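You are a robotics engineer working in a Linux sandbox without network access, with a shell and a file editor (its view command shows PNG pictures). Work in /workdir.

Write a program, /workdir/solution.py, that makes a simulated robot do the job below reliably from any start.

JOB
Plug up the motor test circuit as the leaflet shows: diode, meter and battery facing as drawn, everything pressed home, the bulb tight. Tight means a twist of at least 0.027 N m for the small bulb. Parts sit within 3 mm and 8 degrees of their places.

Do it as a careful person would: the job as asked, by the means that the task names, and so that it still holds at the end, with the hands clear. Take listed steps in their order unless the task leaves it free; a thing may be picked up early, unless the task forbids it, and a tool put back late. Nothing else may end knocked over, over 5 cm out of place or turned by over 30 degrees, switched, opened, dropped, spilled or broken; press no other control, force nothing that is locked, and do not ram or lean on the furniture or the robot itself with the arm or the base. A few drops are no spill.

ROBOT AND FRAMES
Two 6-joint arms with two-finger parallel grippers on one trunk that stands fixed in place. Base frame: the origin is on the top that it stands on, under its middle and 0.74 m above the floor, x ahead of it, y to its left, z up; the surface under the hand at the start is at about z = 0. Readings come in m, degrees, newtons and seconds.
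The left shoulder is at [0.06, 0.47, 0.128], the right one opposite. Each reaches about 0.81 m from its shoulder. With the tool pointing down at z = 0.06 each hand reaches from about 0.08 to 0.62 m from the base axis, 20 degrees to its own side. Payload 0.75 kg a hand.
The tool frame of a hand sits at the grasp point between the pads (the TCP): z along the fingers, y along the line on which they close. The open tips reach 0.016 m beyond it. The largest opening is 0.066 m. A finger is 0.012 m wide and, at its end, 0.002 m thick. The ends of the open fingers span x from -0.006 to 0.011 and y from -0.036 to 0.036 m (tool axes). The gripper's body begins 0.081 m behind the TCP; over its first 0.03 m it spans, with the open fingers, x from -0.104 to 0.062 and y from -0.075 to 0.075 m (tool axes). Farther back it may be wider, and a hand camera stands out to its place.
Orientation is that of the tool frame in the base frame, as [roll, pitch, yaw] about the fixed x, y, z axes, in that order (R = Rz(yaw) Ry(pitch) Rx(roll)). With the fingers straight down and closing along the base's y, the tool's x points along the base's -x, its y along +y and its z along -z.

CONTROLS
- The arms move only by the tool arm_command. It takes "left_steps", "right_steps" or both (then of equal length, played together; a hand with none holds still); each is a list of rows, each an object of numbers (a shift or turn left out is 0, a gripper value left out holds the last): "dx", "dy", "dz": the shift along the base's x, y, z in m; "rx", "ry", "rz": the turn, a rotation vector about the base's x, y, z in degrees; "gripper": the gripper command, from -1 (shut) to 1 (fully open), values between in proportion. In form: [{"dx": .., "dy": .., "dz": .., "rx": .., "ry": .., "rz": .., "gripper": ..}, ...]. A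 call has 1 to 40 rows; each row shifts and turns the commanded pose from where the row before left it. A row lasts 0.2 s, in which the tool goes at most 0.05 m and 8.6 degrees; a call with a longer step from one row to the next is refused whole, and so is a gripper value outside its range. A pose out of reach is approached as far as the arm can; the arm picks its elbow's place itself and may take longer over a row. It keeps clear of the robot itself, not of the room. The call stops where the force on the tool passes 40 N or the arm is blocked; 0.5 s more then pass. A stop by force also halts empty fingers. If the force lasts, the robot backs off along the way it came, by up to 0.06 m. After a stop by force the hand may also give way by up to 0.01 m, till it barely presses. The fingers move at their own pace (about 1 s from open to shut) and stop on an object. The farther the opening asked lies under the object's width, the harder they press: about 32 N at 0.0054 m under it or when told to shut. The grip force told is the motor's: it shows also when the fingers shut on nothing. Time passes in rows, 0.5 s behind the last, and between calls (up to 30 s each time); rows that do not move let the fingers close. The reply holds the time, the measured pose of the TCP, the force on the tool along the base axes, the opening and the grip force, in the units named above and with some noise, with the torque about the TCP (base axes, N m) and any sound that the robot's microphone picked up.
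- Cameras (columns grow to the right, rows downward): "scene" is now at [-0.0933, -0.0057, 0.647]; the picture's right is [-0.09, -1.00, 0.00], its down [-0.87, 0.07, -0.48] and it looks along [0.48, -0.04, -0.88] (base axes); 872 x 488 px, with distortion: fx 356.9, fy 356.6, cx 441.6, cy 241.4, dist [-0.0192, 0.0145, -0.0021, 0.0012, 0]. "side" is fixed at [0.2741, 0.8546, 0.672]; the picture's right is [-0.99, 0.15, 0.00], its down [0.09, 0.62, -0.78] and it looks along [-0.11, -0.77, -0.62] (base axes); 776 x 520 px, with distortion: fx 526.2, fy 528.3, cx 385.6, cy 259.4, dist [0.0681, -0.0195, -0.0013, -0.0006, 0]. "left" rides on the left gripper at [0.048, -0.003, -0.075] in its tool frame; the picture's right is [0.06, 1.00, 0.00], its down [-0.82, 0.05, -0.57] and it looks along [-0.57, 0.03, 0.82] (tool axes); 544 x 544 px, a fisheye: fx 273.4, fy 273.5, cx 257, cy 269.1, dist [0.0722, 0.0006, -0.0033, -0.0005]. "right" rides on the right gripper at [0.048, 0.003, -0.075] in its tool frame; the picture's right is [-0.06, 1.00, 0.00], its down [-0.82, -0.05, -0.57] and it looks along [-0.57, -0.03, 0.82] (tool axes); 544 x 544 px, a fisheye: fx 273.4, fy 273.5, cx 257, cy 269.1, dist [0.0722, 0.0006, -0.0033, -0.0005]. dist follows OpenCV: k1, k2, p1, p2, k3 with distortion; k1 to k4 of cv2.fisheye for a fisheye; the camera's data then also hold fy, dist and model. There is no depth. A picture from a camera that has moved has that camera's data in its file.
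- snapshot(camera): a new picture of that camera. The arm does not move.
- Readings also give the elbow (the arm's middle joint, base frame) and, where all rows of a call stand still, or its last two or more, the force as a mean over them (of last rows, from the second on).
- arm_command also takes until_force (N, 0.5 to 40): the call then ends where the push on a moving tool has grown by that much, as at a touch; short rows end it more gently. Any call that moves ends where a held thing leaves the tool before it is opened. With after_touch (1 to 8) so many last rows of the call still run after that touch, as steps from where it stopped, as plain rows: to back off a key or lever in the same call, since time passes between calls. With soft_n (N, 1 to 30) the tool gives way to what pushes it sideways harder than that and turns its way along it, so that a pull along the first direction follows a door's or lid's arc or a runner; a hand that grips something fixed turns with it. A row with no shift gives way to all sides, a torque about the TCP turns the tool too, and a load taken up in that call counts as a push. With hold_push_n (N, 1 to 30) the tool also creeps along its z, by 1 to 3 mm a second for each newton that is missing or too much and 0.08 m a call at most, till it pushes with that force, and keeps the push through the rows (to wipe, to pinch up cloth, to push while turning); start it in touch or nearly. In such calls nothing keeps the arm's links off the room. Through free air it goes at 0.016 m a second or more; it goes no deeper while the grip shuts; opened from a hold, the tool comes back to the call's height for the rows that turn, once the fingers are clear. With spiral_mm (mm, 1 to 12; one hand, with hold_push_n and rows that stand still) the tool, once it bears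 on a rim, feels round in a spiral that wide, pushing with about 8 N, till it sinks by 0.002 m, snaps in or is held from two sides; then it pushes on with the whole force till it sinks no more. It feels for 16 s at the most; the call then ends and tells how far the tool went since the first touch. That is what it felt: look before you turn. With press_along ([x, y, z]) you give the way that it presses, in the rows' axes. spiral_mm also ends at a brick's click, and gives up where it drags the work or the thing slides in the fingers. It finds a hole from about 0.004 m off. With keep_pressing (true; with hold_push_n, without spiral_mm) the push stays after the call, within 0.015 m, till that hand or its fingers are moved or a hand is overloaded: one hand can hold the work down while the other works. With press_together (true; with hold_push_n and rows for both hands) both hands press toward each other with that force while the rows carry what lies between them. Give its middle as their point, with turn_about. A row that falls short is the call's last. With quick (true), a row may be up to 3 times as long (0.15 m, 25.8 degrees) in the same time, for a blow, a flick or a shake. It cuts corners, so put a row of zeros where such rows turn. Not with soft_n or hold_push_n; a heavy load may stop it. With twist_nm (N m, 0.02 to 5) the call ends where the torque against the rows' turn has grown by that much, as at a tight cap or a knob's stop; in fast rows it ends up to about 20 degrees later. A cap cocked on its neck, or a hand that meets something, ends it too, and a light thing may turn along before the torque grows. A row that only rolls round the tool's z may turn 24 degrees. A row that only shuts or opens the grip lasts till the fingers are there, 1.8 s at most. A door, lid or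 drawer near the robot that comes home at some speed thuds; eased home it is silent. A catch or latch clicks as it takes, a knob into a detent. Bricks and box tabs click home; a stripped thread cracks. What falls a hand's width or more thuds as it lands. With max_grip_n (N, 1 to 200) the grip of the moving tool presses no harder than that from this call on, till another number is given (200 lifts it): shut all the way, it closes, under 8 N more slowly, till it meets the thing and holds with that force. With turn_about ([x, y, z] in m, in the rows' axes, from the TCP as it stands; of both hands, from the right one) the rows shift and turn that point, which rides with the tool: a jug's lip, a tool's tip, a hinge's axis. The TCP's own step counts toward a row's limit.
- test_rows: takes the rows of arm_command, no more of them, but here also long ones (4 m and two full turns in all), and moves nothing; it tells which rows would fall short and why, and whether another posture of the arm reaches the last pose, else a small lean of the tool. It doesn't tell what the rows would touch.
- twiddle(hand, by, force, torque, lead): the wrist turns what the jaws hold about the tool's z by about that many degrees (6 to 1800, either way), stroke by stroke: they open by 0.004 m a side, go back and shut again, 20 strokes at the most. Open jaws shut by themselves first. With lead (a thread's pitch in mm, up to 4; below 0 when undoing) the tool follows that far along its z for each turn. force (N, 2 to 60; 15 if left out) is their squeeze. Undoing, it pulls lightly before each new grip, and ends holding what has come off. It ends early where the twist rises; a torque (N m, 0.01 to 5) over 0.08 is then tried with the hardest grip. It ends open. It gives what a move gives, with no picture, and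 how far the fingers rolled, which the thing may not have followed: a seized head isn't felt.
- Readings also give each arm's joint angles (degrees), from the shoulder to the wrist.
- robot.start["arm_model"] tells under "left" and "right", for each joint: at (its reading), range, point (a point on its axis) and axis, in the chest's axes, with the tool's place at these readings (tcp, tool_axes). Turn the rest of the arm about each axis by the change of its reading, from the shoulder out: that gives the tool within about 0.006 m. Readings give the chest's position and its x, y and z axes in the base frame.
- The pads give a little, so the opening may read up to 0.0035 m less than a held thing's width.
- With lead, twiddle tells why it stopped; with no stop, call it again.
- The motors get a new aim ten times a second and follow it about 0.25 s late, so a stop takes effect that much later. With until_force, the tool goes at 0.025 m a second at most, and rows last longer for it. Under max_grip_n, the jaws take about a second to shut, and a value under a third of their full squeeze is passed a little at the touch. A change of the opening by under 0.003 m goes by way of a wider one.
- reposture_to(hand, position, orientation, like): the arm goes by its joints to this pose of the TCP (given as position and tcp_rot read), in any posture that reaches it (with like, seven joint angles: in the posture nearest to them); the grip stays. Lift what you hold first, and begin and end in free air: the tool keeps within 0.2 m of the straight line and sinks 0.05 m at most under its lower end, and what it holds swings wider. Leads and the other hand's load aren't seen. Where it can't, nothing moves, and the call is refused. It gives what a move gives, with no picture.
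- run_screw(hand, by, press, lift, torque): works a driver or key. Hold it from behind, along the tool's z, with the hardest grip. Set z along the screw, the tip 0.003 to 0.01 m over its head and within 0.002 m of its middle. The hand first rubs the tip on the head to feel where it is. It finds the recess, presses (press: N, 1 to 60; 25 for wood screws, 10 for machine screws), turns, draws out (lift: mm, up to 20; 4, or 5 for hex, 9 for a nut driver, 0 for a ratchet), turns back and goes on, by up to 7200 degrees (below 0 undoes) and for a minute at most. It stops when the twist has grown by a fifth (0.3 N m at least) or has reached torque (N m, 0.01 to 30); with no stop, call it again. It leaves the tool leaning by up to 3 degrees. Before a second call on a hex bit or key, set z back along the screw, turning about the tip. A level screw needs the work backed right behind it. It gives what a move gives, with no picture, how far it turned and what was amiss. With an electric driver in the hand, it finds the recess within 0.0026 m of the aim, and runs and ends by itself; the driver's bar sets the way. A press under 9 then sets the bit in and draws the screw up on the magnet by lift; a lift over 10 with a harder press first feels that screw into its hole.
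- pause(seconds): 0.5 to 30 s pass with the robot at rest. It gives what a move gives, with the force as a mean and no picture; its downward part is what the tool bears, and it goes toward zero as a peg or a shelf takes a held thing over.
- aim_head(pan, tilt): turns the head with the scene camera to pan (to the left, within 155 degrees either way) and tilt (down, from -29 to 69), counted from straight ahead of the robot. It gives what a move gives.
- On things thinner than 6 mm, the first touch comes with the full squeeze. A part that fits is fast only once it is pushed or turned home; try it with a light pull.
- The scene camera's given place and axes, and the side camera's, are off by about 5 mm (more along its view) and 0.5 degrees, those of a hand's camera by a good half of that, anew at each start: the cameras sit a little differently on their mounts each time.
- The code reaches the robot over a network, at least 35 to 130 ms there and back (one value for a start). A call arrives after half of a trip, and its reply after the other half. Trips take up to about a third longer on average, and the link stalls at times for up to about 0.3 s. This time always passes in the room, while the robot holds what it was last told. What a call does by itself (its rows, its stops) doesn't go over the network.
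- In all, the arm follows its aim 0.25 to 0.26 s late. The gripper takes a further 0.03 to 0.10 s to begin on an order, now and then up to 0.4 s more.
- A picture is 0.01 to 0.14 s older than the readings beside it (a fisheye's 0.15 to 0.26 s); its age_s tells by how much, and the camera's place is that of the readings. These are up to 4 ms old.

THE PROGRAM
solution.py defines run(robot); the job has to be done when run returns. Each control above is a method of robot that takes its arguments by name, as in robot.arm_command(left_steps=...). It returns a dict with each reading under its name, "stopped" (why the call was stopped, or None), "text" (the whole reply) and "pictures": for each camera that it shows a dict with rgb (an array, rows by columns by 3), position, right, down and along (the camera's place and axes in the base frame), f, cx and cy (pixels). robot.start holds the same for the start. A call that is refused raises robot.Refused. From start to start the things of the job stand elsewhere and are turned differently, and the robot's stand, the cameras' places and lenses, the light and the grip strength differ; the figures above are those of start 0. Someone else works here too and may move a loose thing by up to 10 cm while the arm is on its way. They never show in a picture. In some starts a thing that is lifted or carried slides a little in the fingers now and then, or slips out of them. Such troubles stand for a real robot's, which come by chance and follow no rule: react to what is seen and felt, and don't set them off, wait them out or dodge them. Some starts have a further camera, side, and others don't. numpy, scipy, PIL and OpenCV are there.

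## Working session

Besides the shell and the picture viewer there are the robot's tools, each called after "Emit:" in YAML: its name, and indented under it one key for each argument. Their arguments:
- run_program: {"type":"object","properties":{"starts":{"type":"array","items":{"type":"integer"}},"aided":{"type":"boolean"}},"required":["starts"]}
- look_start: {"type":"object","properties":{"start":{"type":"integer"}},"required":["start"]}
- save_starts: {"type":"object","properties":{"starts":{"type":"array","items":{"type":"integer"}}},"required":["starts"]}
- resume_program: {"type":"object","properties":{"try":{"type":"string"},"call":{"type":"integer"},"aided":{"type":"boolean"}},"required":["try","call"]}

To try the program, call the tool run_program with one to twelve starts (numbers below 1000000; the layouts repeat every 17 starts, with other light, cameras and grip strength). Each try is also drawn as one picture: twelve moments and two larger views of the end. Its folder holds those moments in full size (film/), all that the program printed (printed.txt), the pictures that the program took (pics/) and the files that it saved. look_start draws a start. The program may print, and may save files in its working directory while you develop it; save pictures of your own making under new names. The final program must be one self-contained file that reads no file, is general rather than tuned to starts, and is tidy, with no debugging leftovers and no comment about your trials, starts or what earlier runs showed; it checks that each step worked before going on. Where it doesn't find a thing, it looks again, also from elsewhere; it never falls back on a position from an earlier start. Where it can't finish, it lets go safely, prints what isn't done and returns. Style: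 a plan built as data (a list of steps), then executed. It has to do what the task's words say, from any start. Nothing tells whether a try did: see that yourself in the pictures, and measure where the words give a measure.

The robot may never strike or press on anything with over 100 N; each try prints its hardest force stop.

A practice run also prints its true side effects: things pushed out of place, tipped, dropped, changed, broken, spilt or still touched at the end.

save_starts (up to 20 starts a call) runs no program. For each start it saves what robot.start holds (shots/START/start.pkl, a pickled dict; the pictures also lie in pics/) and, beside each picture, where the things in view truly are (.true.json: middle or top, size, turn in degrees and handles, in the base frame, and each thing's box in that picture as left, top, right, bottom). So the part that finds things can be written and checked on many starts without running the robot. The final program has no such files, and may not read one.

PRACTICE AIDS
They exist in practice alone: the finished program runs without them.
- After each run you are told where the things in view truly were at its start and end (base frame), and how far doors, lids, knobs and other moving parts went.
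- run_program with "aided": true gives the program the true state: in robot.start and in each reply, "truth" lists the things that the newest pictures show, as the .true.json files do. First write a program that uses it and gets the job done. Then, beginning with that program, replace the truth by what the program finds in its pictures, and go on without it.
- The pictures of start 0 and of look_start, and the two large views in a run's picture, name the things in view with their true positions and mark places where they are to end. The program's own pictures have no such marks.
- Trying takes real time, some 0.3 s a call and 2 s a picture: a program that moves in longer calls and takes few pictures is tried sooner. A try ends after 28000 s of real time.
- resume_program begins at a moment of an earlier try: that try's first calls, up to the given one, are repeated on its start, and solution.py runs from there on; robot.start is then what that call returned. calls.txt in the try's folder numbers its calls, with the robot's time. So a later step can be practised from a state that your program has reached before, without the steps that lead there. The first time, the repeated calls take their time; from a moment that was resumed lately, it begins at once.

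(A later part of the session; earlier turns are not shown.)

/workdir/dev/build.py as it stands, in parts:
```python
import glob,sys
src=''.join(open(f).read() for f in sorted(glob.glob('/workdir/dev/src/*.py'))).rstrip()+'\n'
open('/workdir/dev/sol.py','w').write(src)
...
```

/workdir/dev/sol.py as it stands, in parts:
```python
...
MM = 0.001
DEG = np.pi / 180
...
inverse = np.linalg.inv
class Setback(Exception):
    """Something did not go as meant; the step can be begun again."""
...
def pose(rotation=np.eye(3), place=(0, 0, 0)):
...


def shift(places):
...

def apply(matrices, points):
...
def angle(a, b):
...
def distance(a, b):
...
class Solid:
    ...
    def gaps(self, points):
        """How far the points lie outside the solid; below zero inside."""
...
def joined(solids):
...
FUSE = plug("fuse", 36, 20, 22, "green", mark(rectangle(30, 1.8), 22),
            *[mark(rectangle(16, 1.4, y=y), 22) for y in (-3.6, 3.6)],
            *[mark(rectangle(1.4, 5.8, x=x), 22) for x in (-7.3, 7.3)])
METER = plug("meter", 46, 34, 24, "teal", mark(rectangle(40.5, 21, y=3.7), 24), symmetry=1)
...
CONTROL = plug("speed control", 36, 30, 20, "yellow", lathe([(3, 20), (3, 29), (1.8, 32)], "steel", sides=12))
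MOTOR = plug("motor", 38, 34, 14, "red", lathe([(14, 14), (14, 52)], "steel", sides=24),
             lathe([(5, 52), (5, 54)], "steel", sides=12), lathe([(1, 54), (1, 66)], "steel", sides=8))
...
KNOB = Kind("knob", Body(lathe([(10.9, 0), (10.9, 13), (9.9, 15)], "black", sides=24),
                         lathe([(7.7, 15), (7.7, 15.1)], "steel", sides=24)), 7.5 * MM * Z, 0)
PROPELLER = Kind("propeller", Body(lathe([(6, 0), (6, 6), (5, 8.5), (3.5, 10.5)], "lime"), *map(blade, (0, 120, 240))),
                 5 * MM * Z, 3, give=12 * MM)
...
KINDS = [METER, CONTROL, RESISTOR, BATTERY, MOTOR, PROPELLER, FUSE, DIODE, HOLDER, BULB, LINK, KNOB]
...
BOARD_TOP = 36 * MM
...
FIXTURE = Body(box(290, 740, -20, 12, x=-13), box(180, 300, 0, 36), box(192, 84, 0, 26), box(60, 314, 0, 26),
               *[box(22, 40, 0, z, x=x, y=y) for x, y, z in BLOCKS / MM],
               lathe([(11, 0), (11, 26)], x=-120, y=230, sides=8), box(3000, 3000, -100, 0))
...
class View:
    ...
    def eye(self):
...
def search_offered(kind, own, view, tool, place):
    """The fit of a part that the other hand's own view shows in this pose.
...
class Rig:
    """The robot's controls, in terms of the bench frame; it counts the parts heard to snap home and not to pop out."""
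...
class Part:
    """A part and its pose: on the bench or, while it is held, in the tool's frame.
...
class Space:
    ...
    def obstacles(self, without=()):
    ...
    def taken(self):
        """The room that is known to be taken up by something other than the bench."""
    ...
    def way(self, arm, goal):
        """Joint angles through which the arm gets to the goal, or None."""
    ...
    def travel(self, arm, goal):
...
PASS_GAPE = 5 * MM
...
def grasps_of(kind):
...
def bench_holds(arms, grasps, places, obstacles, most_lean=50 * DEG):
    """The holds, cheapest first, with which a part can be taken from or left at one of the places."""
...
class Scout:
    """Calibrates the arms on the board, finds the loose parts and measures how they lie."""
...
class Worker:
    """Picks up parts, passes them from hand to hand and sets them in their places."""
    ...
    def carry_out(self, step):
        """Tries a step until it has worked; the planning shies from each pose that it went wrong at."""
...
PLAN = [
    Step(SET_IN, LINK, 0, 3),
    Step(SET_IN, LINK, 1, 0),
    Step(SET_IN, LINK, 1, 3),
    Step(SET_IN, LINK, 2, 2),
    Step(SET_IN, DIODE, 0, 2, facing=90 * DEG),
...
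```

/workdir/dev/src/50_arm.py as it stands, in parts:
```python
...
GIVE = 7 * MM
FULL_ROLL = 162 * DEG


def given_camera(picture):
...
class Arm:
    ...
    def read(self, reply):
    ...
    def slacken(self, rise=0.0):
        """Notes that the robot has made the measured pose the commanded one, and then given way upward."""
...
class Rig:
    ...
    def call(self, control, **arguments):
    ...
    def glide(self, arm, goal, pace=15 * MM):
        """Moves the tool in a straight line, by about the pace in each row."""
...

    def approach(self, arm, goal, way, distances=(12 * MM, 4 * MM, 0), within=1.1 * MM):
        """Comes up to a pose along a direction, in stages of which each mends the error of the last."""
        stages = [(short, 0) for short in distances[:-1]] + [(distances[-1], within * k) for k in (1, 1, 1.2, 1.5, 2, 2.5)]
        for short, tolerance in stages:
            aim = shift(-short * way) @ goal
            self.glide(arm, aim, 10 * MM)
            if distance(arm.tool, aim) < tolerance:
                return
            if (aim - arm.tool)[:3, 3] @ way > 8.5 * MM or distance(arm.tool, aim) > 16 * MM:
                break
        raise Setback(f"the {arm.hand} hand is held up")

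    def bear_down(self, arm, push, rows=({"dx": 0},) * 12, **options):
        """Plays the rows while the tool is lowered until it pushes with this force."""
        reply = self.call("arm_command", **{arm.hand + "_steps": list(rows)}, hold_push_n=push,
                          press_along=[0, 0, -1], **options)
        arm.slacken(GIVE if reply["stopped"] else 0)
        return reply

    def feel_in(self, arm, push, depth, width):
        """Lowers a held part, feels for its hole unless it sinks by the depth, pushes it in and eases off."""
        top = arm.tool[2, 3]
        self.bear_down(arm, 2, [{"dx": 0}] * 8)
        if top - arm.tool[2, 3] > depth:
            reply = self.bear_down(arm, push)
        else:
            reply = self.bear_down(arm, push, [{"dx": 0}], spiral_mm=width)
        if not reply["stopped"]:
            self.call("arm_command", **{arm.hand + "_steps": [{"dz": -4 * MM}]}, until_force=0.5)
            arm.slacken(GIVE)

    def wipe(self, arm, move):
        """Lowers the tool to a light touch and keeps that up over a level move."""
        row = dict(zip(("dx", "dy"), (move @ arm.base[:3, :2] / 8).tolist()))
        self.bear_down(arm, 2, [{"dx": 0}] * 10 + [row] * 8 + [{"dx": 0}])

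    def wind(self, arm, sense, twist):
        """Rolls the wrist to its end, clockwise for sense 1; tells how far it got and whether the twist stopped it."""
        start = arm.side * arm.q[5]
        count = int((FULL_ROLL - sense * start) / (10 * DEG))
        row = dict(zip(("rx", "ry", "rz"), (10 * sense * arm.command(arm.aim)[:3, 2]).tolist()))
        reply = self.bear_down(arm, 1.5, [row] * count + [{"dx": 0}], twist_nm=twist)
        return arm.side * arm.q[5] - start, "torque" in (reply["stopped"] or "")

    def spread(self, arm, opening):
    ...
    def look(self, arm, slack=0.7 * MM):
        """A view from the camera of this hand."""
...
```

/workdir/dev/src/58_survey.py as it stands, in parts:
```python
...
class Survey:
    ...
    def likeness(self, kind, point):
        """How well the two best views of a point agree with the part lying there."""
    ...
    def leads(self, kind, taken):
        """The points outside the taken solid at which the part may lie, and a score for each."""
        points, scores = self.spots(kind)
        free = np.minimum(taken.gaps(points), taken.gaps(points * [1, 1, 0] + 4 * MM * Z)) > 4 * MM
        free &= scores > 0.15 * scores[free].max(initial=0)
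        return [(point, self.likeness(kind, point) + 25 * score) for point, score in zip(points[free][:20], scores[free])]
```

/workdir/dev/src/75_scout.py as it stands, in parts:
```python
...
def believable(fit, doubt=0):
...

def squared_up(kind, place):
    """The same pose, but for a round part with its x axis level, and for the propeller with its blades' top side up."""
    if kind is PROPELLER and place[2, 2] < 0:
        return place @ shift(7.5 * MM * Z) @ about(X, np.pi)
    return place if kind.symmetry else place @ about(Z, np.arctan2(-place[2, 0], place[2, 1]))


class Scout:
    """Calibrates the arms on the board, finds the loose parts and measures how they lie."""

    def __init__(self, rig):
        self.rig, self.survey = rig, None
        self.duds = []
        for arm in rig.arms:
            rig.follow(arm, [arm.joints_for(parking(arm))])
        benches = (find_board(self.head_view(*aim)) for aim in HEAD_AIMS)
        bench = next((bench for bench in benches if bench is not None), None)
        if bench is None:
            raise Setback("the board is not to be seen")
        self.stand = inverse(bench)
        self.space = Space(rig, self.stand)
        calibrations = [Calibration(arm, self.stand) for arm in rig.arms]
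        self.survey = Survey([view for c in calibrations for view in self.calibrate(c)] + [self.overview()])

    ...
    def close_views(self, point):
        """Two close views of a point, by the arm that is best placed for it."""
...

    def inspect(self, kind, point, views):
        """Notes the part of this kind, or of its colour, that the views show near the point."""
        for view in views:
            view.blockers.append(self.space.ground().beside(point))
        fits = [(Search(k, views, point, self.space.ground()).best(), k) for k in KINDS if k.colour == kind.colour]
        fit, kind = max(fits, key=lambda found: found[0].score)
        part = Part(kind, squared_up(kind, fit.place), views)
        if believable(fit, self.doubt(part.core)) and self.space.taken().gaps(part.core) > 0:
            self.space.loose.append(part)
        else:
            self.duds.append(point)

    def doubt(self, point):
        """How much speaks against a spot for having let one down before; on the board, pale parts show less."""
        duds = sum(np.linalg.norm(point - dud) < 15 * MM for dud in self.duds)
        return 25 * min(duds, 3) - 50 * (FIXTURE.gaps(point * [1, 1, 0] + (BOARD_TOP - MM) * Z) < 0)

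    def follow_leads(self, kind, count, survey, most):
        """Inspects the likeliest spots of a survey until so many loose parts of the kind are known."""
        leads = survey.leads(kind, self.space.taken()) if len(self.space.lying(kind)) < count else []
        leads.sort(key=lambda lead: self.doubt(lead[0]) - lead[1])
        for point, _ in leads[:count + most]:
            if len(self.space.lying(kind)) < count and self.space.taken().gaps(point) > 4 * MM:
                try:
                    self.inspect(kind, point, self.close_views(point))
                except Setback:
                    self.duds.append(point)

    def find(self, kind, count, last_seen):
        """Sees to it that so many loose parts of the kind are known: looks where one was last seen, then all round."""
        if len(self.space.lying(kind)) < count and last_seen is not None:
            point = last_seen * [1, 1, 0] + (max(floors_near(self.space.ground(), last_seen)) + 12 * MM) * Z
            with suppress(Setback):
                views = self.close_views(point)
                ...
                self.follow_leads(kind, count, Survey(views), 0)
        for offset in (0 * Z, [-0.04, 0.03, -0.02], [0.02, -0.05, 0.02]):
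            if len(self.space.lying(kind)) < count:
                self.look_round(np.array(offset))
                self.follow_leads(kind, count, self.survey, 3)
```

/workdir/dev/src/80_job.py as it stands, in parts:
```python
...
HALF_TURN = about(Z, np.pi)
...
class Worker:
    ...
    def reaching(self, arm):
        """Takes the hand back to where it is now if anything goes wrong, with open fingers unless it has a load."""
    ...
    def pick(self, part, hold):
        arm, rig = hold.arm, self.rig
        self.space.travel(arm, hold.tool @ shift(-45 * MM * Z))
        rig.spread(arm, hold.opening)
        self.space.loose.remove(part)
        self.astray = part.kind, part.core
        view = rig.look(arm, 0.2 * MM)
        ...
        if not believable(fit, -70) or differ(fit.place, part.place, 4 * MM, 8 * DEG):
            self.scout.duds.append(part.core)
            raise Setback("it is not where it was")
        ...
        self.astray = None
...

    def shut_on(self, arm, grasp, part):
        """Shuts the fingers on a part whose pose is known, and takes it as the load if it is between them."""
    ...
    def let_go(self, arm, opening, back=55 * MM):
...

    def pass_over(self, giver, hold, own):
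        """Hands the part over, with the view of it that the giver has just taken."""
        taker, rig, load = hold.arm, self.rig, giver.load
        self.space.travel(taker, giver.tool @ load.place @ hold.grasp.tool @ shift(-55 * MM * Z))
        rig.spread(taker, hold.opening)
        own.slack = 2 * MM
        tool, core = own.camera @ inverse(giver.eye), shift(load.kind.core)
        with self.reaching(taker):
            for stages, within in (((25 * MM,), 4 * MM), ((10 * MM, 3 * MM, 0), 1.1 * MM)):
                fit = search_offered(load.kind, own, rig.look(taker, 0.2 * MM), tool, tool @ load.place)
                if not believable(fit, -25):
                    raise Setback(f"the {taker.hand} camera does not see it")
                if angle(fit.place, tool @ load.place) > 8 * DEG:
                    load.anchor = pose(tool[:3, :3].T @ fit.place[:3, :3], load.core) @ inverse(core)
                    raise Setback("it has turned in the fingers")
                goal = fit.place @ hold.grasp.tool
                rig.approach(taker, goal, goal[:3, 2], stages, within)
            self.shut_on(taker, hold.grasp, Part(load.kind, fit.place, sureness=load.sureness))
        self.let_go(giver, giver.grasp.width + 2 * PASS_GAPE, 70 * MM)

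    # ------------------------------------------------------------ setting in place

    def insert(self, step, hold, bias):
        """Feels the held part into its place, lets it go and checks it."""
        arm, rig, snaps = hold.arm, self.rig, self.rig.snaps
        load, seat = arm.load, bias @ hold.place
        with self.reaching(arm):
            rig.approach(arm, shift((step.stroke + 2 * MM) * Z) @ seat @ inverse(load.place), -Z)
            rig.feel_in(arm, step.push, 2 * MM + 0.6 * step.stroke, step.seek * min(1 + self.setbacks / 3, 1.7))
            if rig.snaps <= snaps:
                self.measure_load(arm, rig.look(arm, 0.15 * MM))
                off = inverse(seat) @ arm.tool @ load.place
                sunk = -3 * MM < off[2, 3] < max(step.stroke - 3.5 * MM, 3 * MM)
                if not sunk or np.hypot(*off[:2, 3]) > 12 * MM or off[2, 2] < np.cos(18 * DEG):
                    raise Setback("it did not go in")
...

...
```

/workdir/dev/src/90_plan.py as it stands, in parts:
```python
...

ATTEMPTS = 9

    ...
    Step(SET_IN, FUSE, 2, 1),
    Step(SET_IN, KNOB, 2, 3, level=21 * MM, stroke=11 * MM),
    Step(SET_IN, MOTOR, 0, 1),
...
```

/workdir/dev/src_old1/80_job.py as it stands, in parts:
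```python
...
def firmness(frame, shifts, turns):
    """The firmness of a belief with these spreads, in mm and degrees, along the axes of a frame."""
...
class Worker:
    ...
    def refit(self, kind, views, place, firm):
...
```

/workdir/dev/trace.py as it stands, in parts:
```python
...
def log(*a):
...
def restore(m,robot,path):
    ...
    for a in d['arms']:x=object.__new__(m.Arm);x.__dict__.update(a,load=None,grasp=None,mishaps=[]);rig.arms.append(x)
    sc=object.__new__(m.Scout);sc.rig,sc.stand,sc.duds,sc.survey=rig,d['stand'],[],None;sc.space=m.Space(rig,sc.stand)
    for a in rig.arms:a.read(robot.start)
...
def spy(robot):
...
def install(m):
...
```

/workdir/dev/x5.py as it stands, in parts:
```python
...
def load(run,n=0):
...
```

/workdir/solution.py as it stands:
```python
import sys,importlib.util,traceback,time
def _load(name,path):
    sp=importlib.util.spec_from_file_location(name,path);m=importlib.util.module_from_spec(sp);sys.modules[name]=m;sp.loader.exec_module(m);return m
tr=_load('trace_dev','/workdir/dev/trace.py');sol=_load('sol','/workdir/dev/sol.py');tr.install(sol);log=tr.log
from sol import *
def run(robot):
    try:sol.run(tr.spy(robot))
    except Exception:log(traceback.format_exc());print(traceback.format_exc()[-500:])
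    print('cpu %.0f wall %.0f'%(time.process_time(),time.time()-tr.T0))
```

```bash
cd /workdir; sed -n 758,800p runs/025_start37/trace.txt | grep -v "registered\|glide\|follow\|spread" | cut -c1-180 | head -14; cd dev; cat > x10.py <<'E'
from x5 import *
run='025_start37';n=[i for i,f in enumerate(sorted(glob.glob(f'/workdir/runs/{run}/c/*.pkl'))) if '616' in f][0]
rig,sp,d=load(run,n);print([(p.kind.name,(p.core*1000).round()) for p in sp.loose])
sp.loose=[p for p in sp.loose if p.kind is not CONTROL];I=[]
for k in(130,131):
    name,V,pt,P=pickle.load(open(f'/workdir/runs/{run}/d/{k}_search.pkl','rb'));print(P[:3,:3].round(2).tolist(),P[:3,3]*1000)
    for nm,ob in(('all',sp.obstacles()),('noloose',joined([FIXTURE,sp.furniture])),('nofurn',joined([FIXTURE,*[p.solid for p in sp.loose]]))):
        h=bench_holds(rig.arms,grasps_of(CONTROL),[P],ob);print(nm,len(h),h[0].worth if h else '')
    I.append(cv2.resize(cv2.imdecode(V[0].rgb,1),(544,544)))
cv2.imwrite('/workdir/v/a.png',np.hstack(I)[:,:,::-1])
E
python3 x10.py
```

```text
665 1201.8 SETBACK there was no good way to its place from where it lay
670 1210.3  search #134 speed control at [ 170.7 -323.9   14.8] tilt 90 score 304 share 0.86 cpu 1.1
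670 1210.3  route speed control 126 730 cost 3.5 r/w36/l0/c0.3+0.3/g6.5 l/w30/l45/c0.1+0.0/g5.0 l/w30/l15/c0.1+0.4/g6.5
673 1220.4  refit #135 speed control moved [-0.   0.1  0.5] [-0.2  0.2 -0.2] score 358 share 0.90
673 1220.4  refit #136 speed control moved [-0.   0.2 -0. ] [-0.1 -0.2 -0.1] score 366 share 0.89
677 1226.0   shut right 200.0 -> 35.1 moved [0. 0. 0.] [-1.  -0.9 -0.5]
679 1228.0  inhand #137 speed control True  moved(tool) [ 0.3 -0.1 -0.6] [-1.   0.4 -0.4] score 360 share 0.98 alt [ 0.2 -0.1 -0.5] [-1.1  0.5 -0.4] -4 sure 0
682 1237.7  inhand #138 speed control True  moved(tool) [ 0.1  0.1 -0.3] [-0.7  0.8 -0.3] score 324 share 0.95 alt [ 0.1  0.  -0.2] [-0.7  1.1 -0.2] -5 sure 0
685 1243.5  offered #139 speed control moved [-1.1 -1.1  1.3] [ 0.  -0.1 -0.7] score 316 share 0.96
687 1246.0  offered #140 speed control moved [-1.4 -1.3  1.5] [-0.4  0.2 -0.7] score 330 share 0.95
691 1251.4   shut left 200.0 -> 29.2 moved [0.5 0.2 1.8] [ 0.2 -0.   0.4]
694 1254.5  inhand #141 speed control True  moved(tool) [-0.1 -0.2 -1.2] [-1.   0.2  0.3] score 265 share 0.94 alt [-0.2 -0.2 -1. ] [-0.8  0.5  0.4] +4 sure 0
697 1263.5  inhand #142 speed control True  moved(tool) [-0.6  0.2 -0.9] [-1.3  0.3 -0.7] score 252 share 0.92 alt [-0.6  0.2 -0.8] [-1.6  0.5 -0.9] +7 sure 0
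701 1269.9   bear left 2 {} - went [-0.  -0.3 -8.1] [-0.3  0.2  0.1] open 29.2 part z 44.0
[('speed control', array([ 122., -358.,   36.])), ('battery', array([ 62., 217.,  26.])), ('motor', array([ -86., -377.,   25.])), ('propeller', array([-118., -276.,   27.])), ('fuse', array([-187.,  291.,   11.])), ('knob', array([-91., 389.,  11.]))]
[[1.0, 0.0, 0.0], [-0.0, -0.0, 1.0], [0.0, -1.0, -0.0]] [ 123.7 -333.9   26.7]
all 0 
noloose 0 
nofurn 0 
[[-0.83, 0.56, -0.01], [-0.0, 0.01, 1.0], [0.56, 0.83, -0.01]] [ 152.5 -334.2   21.9]
all 0 
noloose 0 
nofurn 50 1.4312217172242412
```

View /workdir/v/a.png

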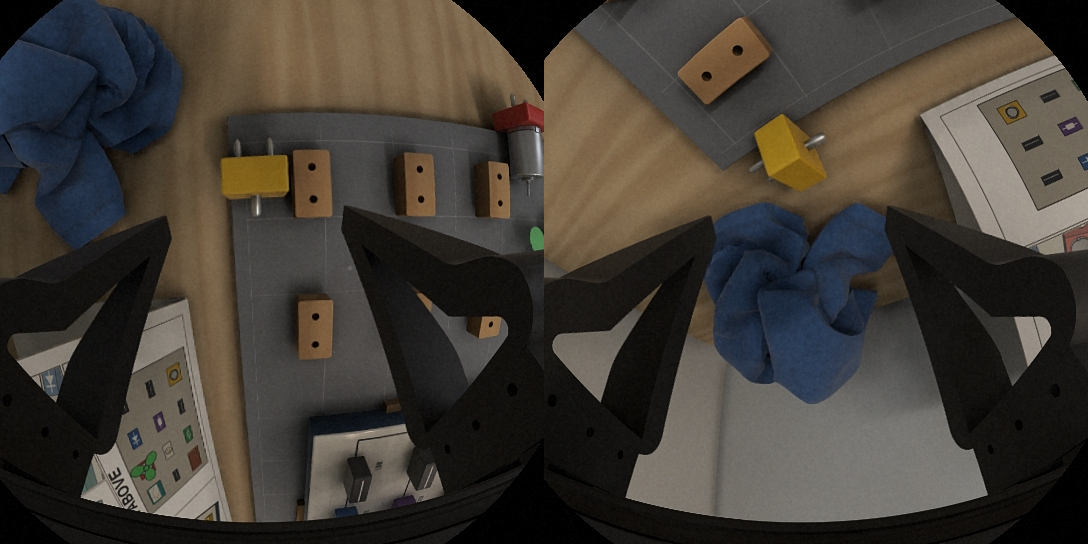

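```bash
cd /workdir/dev; rm -rf src_old7; cp -r src src_old7; cat sub1.py; python3 - <<'E'
def sub(f,a,b):
    p='/workdir/dev/src/'+f;s=open(p).read();assert s.count(a)==1,(f,a,s.count(a));open(p,'w').write(s.replace(a,b))
# survey
sub('58_survey.py','''        free = np.minimum(taken.gaps(points), taken.gaps(points * [1, 1, 0] + 4 * MM * Z)) > 4 * MM
        free &= scores > 0.15 * scores[free].max(initial=0)
        return [(point, self.likeness(kind, point) + 25 * score) for point, score in zip(points[free][:20], scores[free])]
''','''        free = (taken.gaps(points) > 4 * MM) & (taken.gaps(points * [1, 1, 0] + 4 * MM * Z) > -3 * MM)
        free &= scores > 0.15 * scores[free].max(initial=0)
        most = 20 if kind.symmetry else 45
        return [(point, self.likeness(kind, point) + 25 * score) for point, score in zip(points[free][:most], scores[free])]
''')
# scout
sub('75_scout.py','''def squared_up(''','''def tally_near(spots, point):
    return min(sum(np.linalg.norm(point - spot) < 15 * MM for spot in spots), 3)


def squared_up(''')
sub('75_scout.py','''    """Calibrates the arms on the board, finds the loose parts and measures how they lie."""
''','''    """Calibrates the arms on the board, finds the loose parts and measures how they lie.

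    Duds are the spots at which it made out no part; letdowns those at which a part was gone when the hand came.
    """
''')
sub('75_scout.py','        self.duds = []\n','        self.duds, self.letdowns = [], []\n')
sub('75_scout.py','''    def inspect(self, kind, point, views):
        """Notes the part of this kind, or of its colour, that the views show near the point."""
''','''    def inspect(self, kind, point, views, lenience=0):
        """Notes the part of this kind, or of its colour, that the views show near the point; on the board it shows less."""
''')
sub('75_scout.py','''        if believable(fit, self.doubt(part.core)) and self.space.taken().gaps(part.core) > 0:
''','''        lenience += 50 * (FIXTURE.gaps(part.core * [1, 1, 0] + (BOARD_TOP - MM) * Z) < 0)
        if believable(fit, 15 * tally_near(self.letdowns, part.core) - lenience) and self.space.taken().gaps(part.core) > 0:
''')
s=open('/workdir/dev/src/75_scout.py').read();a=s.index('    def doubt(');b=s.index('    def follow_leads(');open('/workdir/dev/src/75_scout.py','w').write(s[:a]+s[b:])
sub('75_scout.py','def follow_leads(self, kind, count, survey, most):','def follow_leads(self, kind, count, survey, most, lenience=0):')
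sub('75_scout.py','leads.sort(key=lambda lead: self.doubt(lead[0]) - lead[1])','leads.sort(key=lambda lead: 25 * tally_near(self.duds + self.letdowns, lead[0]) - lead[1])')
sub('75_scout.py','self.inspect(kind, point, self.close_views(point))','self.inspect(kind, point, self.close_views(point), lenience)')
sub('75_scout.py','''        for offset in (0 * Z, [-0.04, 0.03, -0.02], [0.02, -0.05, 0.02]):
''','''        for offset, lenience in (([0, 0, 0], 10), ([-0.04, 0.03, -0.02], 25), ([0.02, -0.05, 0.02], 40)):
''')
sub('75_scout.py','self.follow_leads(kind, count, self.survey, 3)','self.follow_leads(kind, count, self.survey, 3, lenience)')
sub('80_job.py','self.scout.duds.append(part.core)','self.scout.letdowns.append(part.core)')
# pick / pass
sub('80_job.py','''        self.space.travel(arm, hold.tool @ shift(-45 * MM * Z))
        rig.spread(arm, hold.opening)
''','''        rig.spread(arm, hold.opening)
        self.space.travel(arm, hold.tool @ shift(-45 * MM * Z))
''')
s=open('/workdir/dev/src/80_job.py').read();a=s.index('    def pass_over(');b=s.index('    # ------------------------------------------------------------ setting in place')
open('/workdir/dev/src/80_job.py','w').write(s[:a]+'''    def pass_over(self, giver, hold, own):
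        """Hands the part over, with the view of it that the giver has just taken."""
        taker, rig, load = hold.arm, self.rig, giver.load
        standoff = max(55 * MM, 30 * MM - apply(inverse(hold.grasp.tool), load.kind.body.corners)[:, 2].min())
        rig.spread(taker, hold.opening)
        self.space.travel(taker, giver.tool @ load.place @ hold.grasp.tool @ shift(-standoff * Z))
        own.slack = 2 * MM
        with self.reaching(taker):
            for stages, within in (((25 * MM,), 4 * MM), ((10 * MM, 3 * MM, 0), 1.1 * MM)):
                place = self.sight_offer(giver, own, rig.look(taker, 0.2 * MM))
                goal = place @ hold.grasp.tool
                rig.approach(taker, goal, goal[:3, 2], stages, within)
            self.shut_on(taker, hold.grasp, Part(load.kind, place, sureness=load.sureness))
        self.let_go(giver, giver.grasp.width + 2 * PASS_GAPE, standoff=70 * MM)

    def sight_offer(self, giver, own, view):
        """The pose of the giver's load by its own view and the taker's, which may show that it faces the other way."""
        load, tool = giver.load, own.camera @ inverse(giver.eye)
        halves = [np.eye(4), HALF_TURN][:1 + (load.kind.symmetry == 1)]
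        fits = [search_offered(load.kind, own, view, tool, tool @ load.place @ half) for half in halves]
        fit, half = max(zip(fits, halves), key=lambda pair: pair[0].score)
        if not believable(refit(load.kind, [view], fit.place, firmness(tool, [0.3] * 3, [0.3] * 3)), -70):
            raise Setback("the other hand's camera does not see it")
        load.sureness += fits[0].score - fits[-1].score
        place = fit.place @ half
        if angle(place, tool @ load.place) > 8 * DEG:
            load.anchor = pose(tool[:3, :3].T @ place[:3, :3], load.core) @ shift(-load.kind.core)
            raise Setback("it has turned in the fingers")
        return place

'''.replace('standoff=70','70')+s[b:])
sub('80_job.py','''rig.feel_in(arm, step.push, 2 * MM + 0.6 * step.stroke, step.seek * min(1 + self.setbacks / 3, 1.7))''','''rig.feel_in(arm, step.push, 0.55 * step.stroke, step.seek * min(1 + self.setbacks / 6, 1.5))''')
sub('80_job.py','''                sunk = -3 * MM < off[2, 3] < max(step.stroke - 3.5 * MM, 3 * MM)
                if not sunk or np.hypot(*off[:2, 3]) > 12 * MM or off[2, 2] < np.cos(18 * DEG):''','''                sunk = -4 * MM < off[2, 3] < max(step.stroke / 2, 3.5 * MM)
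                if not sunk or np.hypot(*off[:2, 3]) > 8 * MM or off[2, 2] < np.cos(18 * DEG):''')
# arm
sub('50_arm.py','''            if distance(arm.tool, aim) < tolerance:
                return
            if (aim - arm.tool)[:3, 3] @ way > 8.5 * MM or distance(arm.tool, aim) > 16 * MM:
''','''            miss = (aim - arm.tool)[:3, 3]
            if np.linalg.norm(miss - 0.55 * (miss @ way) * way) < tolerance:
                return
            if miss @ way > 8.5 * MM or np.linalg.norm(miss) > 16 * MM:
''')
sub('50_arm.py','within=1.1 * MM','within=MM')
sub('80_job.py','((10 * MM, 3 * MM, 0), 1.1 * MM)','((10 * MM, 3 * MM, 0), MM)')
s=open('/workdir/dev/src/50_arm.py').read();a=s.index('    def feel_in(');b=s.index('    def wipe(')
open('/workdir/dev/src/50_arm.py','w').write(s[:a]+'''    def feel_in(self, arm, push, depth, width):
        """Lowers a held part, feels for its hole unless it sinks by the depth, pushes it in and eases off.

        A part that bears on a rim skids as the joints give; it then starts anew as far to the other side.
        """
        top = arm.tool
        self.bear_down(arm, 2, STILL * 8)
        went = (arm.tool - top)[:3, 3]
        skid = went * [1, 1, 0] * (np.hypot(*went[:2]) > 2.2 * MM)
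        if skid.any():
            self.glide(arm, shift(9 * MM * Z) @ arm.tool)
            self.approach(arm, shift(-0.7 * skid) @ top, -Z, (4 * MM, 0), 1.3 * MM)
        if -went[2] > depth and not skid.any():
            reply = self.bear_down(arm, push)
        else:
            reply = self.bear_down(arm, push, STILL, spiral_mm=width)
        if not reply["stopped"]:
            self.call("arm_command", **{arm.hand + "_steps": STILL * 6}, soft_n=2)
            arm.slacken()

'''+s[b:])
sub('50_arm.py','rows=({"dx": 0},) * 12','rows=STILL * 12')
sub('50_arm.py','self.bear_down(arm, 2, [{"dx": 0}] * 10 + [row] * 8 + [{"dx": 0}])','self.bear_down(arm, 2, STILL * 10 + [row] * 8 + STILL)')
sub('50_arm.py','[row] * count + [{"dx": 0}]','[row] * count + STILL')
sub('50_arm.py','list(rows)}','rows}')
sub('50_arm.py','FULL_ROLL = 162 * DEG\n','FULL_ROLL = 162 * DEG\nSTILL = [{"dx": 0}]\n')
sub('90_plan.py','ATTEMPTS = 9','ATTEMPTS = 12')
sub('90_plan.py','stroke=11 * MM),','stroke=11 * MM, seek=2),')
E
python3 build.py; sed -i "s/sc.rig,sc.stand,sc.duds,sc.survey=rig,d\['stand'\],\[\],None/sc.rig,sc.stand,sc.duds,sc.letdowns,sc.survey=rig,d['stand'],[],[],None/" trace.py; python3 -c "import sol"
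```

```text
import os,sys,importlib.util,traceback,time
def _load(name,path):
    sp=importlib.util.spec_from_file_location(name,path);m=importlib.util.module_from_spec(sp);sys.modules[name]=m;sp.loader.exec_module(m);return m
tr=_load('trace_dev','/workdir/dev/trace.py');sol=_load('sol','/workdir/dev/sol.py');tr.install(sol);log=tr.log
from sol import *
def run(robot):
    try:
        robot=tr.spy(robot);rig=Rig(robot);scout=Scout(rig);w=Worker(rig,scout)
        for kind in KINDS:scout.follow_leads(kind,sum(s.kind is kind and s.action.__name__=='set_in' for s in PLAN),scout.survey,2)
        links=sorted(w.space.lying(LINK),key=lambda p:-min([h.worth for h in w.starts(p)[:1]]+[99]))
        for p in links[:1]+w.space.lying(DIODE)[:1]:
            try:
                t=bench_holds(rig.arms,touches_of(p),[p.place],w.space.obstacles([p]));s=w.starts(p)
                log('DRAG',p.kind.name,p.core*1000,len(t),t and t[0].cost,'starts',len(s),s and s[0].worth,'move',t and w.space.way_out(t[0].arm,p,t[0].tool)*1000)
                if t:
                    w.space.loose.remove(p);w.draw_out(p,t[0].arm,t[0].tool);k,near=w.astray;w.astray=None;n=len(w.space.lying(k));scout.find(k,n+1,near)
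                    q=w.space.lying(k)[-1];s=w.starts(q);log('DRAGGED',(q.core-p.core)*1000,'turn %.0f'%np.degrees(angle(q.place,p.place)),'starts',len(s),s and s[0].worth)
            except Setback:pass
        for s in PLAN:
            if s.kind in(HOLDER,BULB,MOTOR,PROPELLER):w.carry_out(s)
    except Exception:log(traceback.format_exc());print(traceback.format_exc()[-500:])
    print('cpu %.0f wall %.0f'%(time.process_time(),time.time()-tr.T0))
```

```bash
cd /workdir/dev; cat > sub2.py <<'E'
import os,sys,importlib.util,traceback,time
def _load(name,path):
    sp=importlib.util.spec_from_file_location(name,path);m=importlib.util.module_from_spec(sp);sys.modules[name]=m;sp.loader.exec_module(m);return m
tr=_load('trace_dev','/workdir/dev/trace.py');sol=_load('sol','/workdir/dev/sol.py');tr.install(sol);log=tr.log
from sol import *
rng=np.random.default_rng(1);old=Worker.insert
def insert(self,step,hold,bias):
    a=rng.uniform(0,6.3);e=np.array([np.cos(a),np.sin(a),0])*1.8e-3*(self.setbacks==0);log(' INJECT',e*1000);return old(self,step,hold,shift(e)@bias)
Worker.insert=insert
def run(robot):
    try:
        robot=tr.spy(robot);rig=Rig(robot);scout=Scout(rig);w=Worker(rig,scout)
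        for kind in KINDS:scout.follow_leads(kind,sum(s.kind is kind and s.action.__name__=='set_in' for s in PLAN),scout.survey,2)
        for s in PLAN:
            if s.kind in(METER,CONTROL,KNOB,MOTOR,PROPELLER,FUSE):w.carry_out(s)
    except Exception:log(traceback.format_exc());print(traceback.format_exc()[-500:])
    print('cpu %.0f wall %.0f'%(time.process_time(),time.time()-tr.T0))
E
cp sub2.py ../solution.py
```

```text
(no output)
```

Emit:
run_program:
  starts: [44,34,35,47]
  aided: true

```text
start 44: the program ran to its end; ended at 578 s after 332 calls; force stops 0; side effects: none; picture: runs/026_start44/film.png
truly, at the start (base frame, m): link plug middle [0.414, 0.346, 0.007], turned 84.0 degrees; current meter middle [0.276, 0.362, 0.017], turned 180.0 degrees; bulb holder middle [0.134, 0.267, 0.022], turned 112.0 degrees; link plug middle [0.204, 0.304, 0.019], turned 67.0 degrees; fuse plug middle [0.159, -0.081, 0.022], turned 76.0 degrees; battery plug middle [0.346, 0.161, 0.028], turned -105.0 degrees; diode plug middle [0.449, -0.16, 0.016], turned -1.0 degrees; link plug middle [0.104, -0.245, 0.018], turned -80.0 degrees; resistor plug middle [0.278, -0.345, 0.022], turned 74.0 degrees; motor plug middle [0.283, -0.491, 0.017], turned -96.0 degrees; link plug middle [0.146, -0.248, 0.019], turned -113.0 degrees; speed control middle [0.418, -0.33, 0.035], turned -139.0 degrees; small bulb middle [0.303, 0.439, 0.007], turned -4.0 degrees; control knob middle [0.23, 0.223, 0.02], turned -169.0 degrees; test propeller middle [0.174, -0.32, 0.027], turned -90.0 degrees; motor test board middle [0.29, -0.05, 0.024], turned -90.0 degrees
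truly, at the end (base frame, m): link plug middle [0.414, 0.346, 0.007], turned 84.0 degrees; current meter middle [0.347, 0.058, 0.041], turned -90.0 degrees; bulb holder middle [0.134, 0.267, 0.022], turned 112.0 degrees; link plug middle [0.204, 0.304, 0.019], turned 67.0 degrees; fuse plug middle [0.235, -0.015, 0.04], turned 90.0 degrees; battery plug middle [0.346, 0.161, 0.028], turned -105.0 degrees; diode plug middle [0.449, -0.16, 0.016], turned 0.0 degrees; link plug middle [0.104, -0.245, 0.018], turned -80.0 degrees; resistor plug middle [0.278, -0.345, 0.022], turned 74.0 degrees; motor plug middle [0.347, -0.014, 0.062], turned -90.0 degrees; link plug middle [0.146, -0.248, 0.019], turned -113.0 degrees; speed control middle [0.235, -0.158, 0.045], turned -90.0 degrees; small bulb middle [0.303, 0.439, 0.007], turned -4.0 degrees; control knob middle [0.235, -0.158, 0.065], turned -127.0 degrees; test propeller middle [0.352, -0.014, 0.099], turned -159.0 degrees; motor test board middle [0.291, -0.05, 0.024], turned -90.0 degrees
cpu 84 wall 1281

start 34: the program ran to its end; ended at 621 s after 361 calls; force stops 0; side effects: none; picture: runs/026_start34/film.png
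truly, at the start (base frame, m): link plug middle [0.12, 0.292, 0.007], turned -149.0 degrees; current meter middle [0.223, 0.389, 0.015], turned 9.0 degrees; bulb holder middle [0.441, 0.416, 0.01], turned -153.0 degrees; link plug middle [0.426, 0.18, 0.019], turned -147.0 degrees; fuse plug middle [0.164, 0.273, 0.018], turned 84.0 degrees; battery plug middle [0.379, 0.271, 0.029], turned -12.0 degrees; diode plug middle [0.465, -0.458, 0.018], turned 93.0 degrees; link plug middle [0.189, -0.125, 0.019], turned 131.0 degrees; resistor plug middle [0.152, -0.266, 0.01], turned -154.0 degrees; motor plug middle [0.394, -0.251, 0.028], turned 22.0 degrees; link plug middle [0.205, -0.353, 0.019], turned -14.0 degrees; speed control middle [0.512, -0.375, 0.015], turned -127.0 degrees; small bulb middle [0.219, -0.01, 0.026], turned -97.0 degrees; control knob middle [0.131, 0.142, 0.008], turned -17.0 degrees; test propeller middle [0.224, -0.27, 0.027], turned -90.0 degrees; motor test board middle [0.34, 0.0, 0.024], turned -90.0 degrees
truly, at the end (base frame, m): link plug middle [0.12, 0.292, 0.007], turned -149.0 degrees; current meter middle [0.396, 0.109, 0.041], turned -90.0 degrees; bulb holder middle [0.441, 0.416, 0.01], turned -153.0 degrees; link plug middle [0.426, 0.18, 0.019], turned -147.0 degrees; fuse plug middle [0.284, 0.036, 0.04], turned -90.0 degrees; battery plug middle [0.38, 0.271, 0.029], turned -12.0 degrees; diode plug middle [0.465, -0.458, 0.018], turned 93.0 degrees; link plug middle [0.189, -0.125, 0.019], turned 131.0 degrees; resistor plug middle [0.152, -0.266, 0.01], turned -154.0 degrees; motor plug middle [0.396, 0.037, 0.063], turned 90.0 degrees; link plug middle [0.205, -0.353, 0.019], turned -14.0 degrees; speed control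 middle [0.285, -0.108, 0.045], turned 90.0 degrees; small bulb middle [0.2, 0.039, 0.02], turned -158.0 degrees; control knob middle [0.285, -0.108, 0.065], turned 2.0 degrees; test propeller middle [0.396, 0.032, 0.1], turned 112.0 degrees; motor test board middle [0.34, 0.0, 0.024], turned -90.0 degrees
cpu 83 wall 1354

start 35: the program ran to its end; ended at 588 s after 338 calls; force stops 0; side effects: none; picture: runs/026_start35/film.png
truly, at the start (base frame, m): link plug middle [0.14, 0.347, 0.007], turned 3.0 degrees; current meter middle [0.332, 0.339, 0.019], turned 132.0 degrees; bulb holder middle [0.224, 0.361, 0.01], turned 49.0 degrees; link plug middle [0.234, 0.144, 0.019], turned 59.0 degrees; fuse plug middle [0.208, 0.195, 0.022], turned -72.0 degrees; battery plug middle [0.407, 0.341, 0.022], turned -96.0 degrees; diode plug middle [0.39, -0.468, 0.018], turned 17.0 degrees; link plug middle [0.23, -0.448, 0.018], turned -14.0 degrees; resistor plug middle [0.213, -0.223, 0.022], turned -177.0 degrees; motor plug middle [0.275, -0.345, 0.028], turned -18.0 degrees; link plug middle [0.128, -0.183, 0.019], turned 51.0 degrees; speed control middle [0.458, -0.418, 0.02], turned -106.0 degrees; small bulb middle [0.401, 0.237, 0.026], turned 48.0 degrees; control knob middle [0.148, 0.163, 0.02], turned 120.0 degrees; test propeller middle [0.174, -0.32, 0.027], turned -90.0 degrees; motor test board middle [0.29, -0.05, 0.024], turned -90.0 degrees
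truly, at the end (base frame, m): link plug middle [0.14, 0.347, 0.007], turned 3.0 degrees; current meter middle [0.346, 0.058, 0.042], turned -90.0 degrees; bulb holder middle [0.224, 0.361, 0.01], turned 49.0 degrees; link plug middle [0.234, 0.144, 0.019], turned 59.0 degrees; fuse plug middle [0.234, -0.014, 0.04], turned 90.0 degrees; battery plug middle [0.406, 0.341, 0.021], turned -96.0 degrees; diode plug middle [0.39, -0.468, 0.018], turned 17.0 degrees; link plug middle [0.23, -0.448, 0.018], turned -14.0 degrees; resistor plug middle [0.213, -0.223, 0.022], turned -177.0 degrees; motor plug middle [0.346, -0.015, 0.062], turned -90.0 degrees; link plug middle [0.128, -0.183, 0.019], turned 51.0 degrees; speed control middle [0.234, -0.158, 0.045], turned -90.0 degrees; small bulb middle [0.401, 0.237, 0.026], turned 48.0 degrees; control knob middle [0.234, -0.158, 0.065], turned -146.0 degrees; test propeller middle [0.342, -0.015, 0.099], turned 22.0 degrees; motor test board middle [0.29, -0.05, 0.024], turned -90.0 degrees
speed control: it did not go in
cpu 74 wall 1399

start 47: the program ran to its end; ended at 501 s after 272 calls; force stops 0; side effects: none; picture: runs/026_start47/film.png
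truly, at the start (base frame, m): link plug middle [0.213, 0.105, 0.019], turned 179.0 degrees; current meter middle [0.514, 0.259, 0.019], turned -159.0 degrees; bulb holder middle [0.123, 0.205, 0.01], turned 107.0 degrees; link plug middle [0.167, 0.383, 0.013], turned -3.0 degrees; fuse plug middle [0.452, 0.361, 0.03], turned 153.0 degrees; battery plug middle [0.221, 0.274, 0.027], turned 2.0 degrees; diode plug middle [0.221, 0.052, 0.03], turned -94.0 degrees; link plug middle [0.301, -0.401, 0.018], turned 175.0 degrees; resistor plug middle [0.189, -0.412, 0.01], turned -42.0 degrees; motor plug middle [0.55, -0.306, 0.016], turned 112.0 degrees; link plug middle [0.24, -0.329, 0.019], turned -52.0 degrees; speed control middle [0.203, -0.118, 0.035], turned 92.0 degrees; small bulb middle [0.336, 0.25, 0.026], turned 111.0 degrees; control knob middle [0.292, 0.382, 0.011], turned 179.0 degrees; test propeller middle [0.224, -0.27, 0.027], turned -90.0 degrees; motor test board middle [0.34, 0.0, 0.024], turned -90.0 degrees
truly, at the end (base frame, m): link plug middle [0.213, 0.105, 0.019], turned 179.0 degrees; current meter middle [0.397, 0.107, 0.041], turned -90.0 degrees; bulb holder middle [0.123, 0.205, 0.01], turned 107.0 degrees; link plug middle [0.166, 0.383, 0.013], turned -4.0 degrees; fuse plug middle [0.285, 0.035, 0.04], turned -90.0 degrees; battery plug middle [0.221, 0.274, 0.027], turned 2.0 degrees; diode plug middle [0.221, 0.052, 0.03], turned -94.0 degrees; link plug middle [0.301, -0.401, 0.018], turned 175.0 degrees; resistor plug middle [0.189, -0.412, 0.01], turned -42.0 degrees; motor plug middle [0.397, 0.036, 0.062], turned -90.0 degrees; link plug middle [0.24, -0.329, 0.019], turned -52.0 degrees; speed control middle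 [0.285, -0.108, 0.046], turned -90.0 degrees; small bulb middle [0.336, 0.25, 0.026], turned 111.0 degrees; control knob middle [0.285, -0.108, 0.065], turned 78.0 degrees; test propeller middle [0.392, 0.04, 0.1], turned -9.0 degrees; motor test board middle [0.341, 0.0, 0.024], turned -90.0 degrees
cpu 66 wall 1122
```

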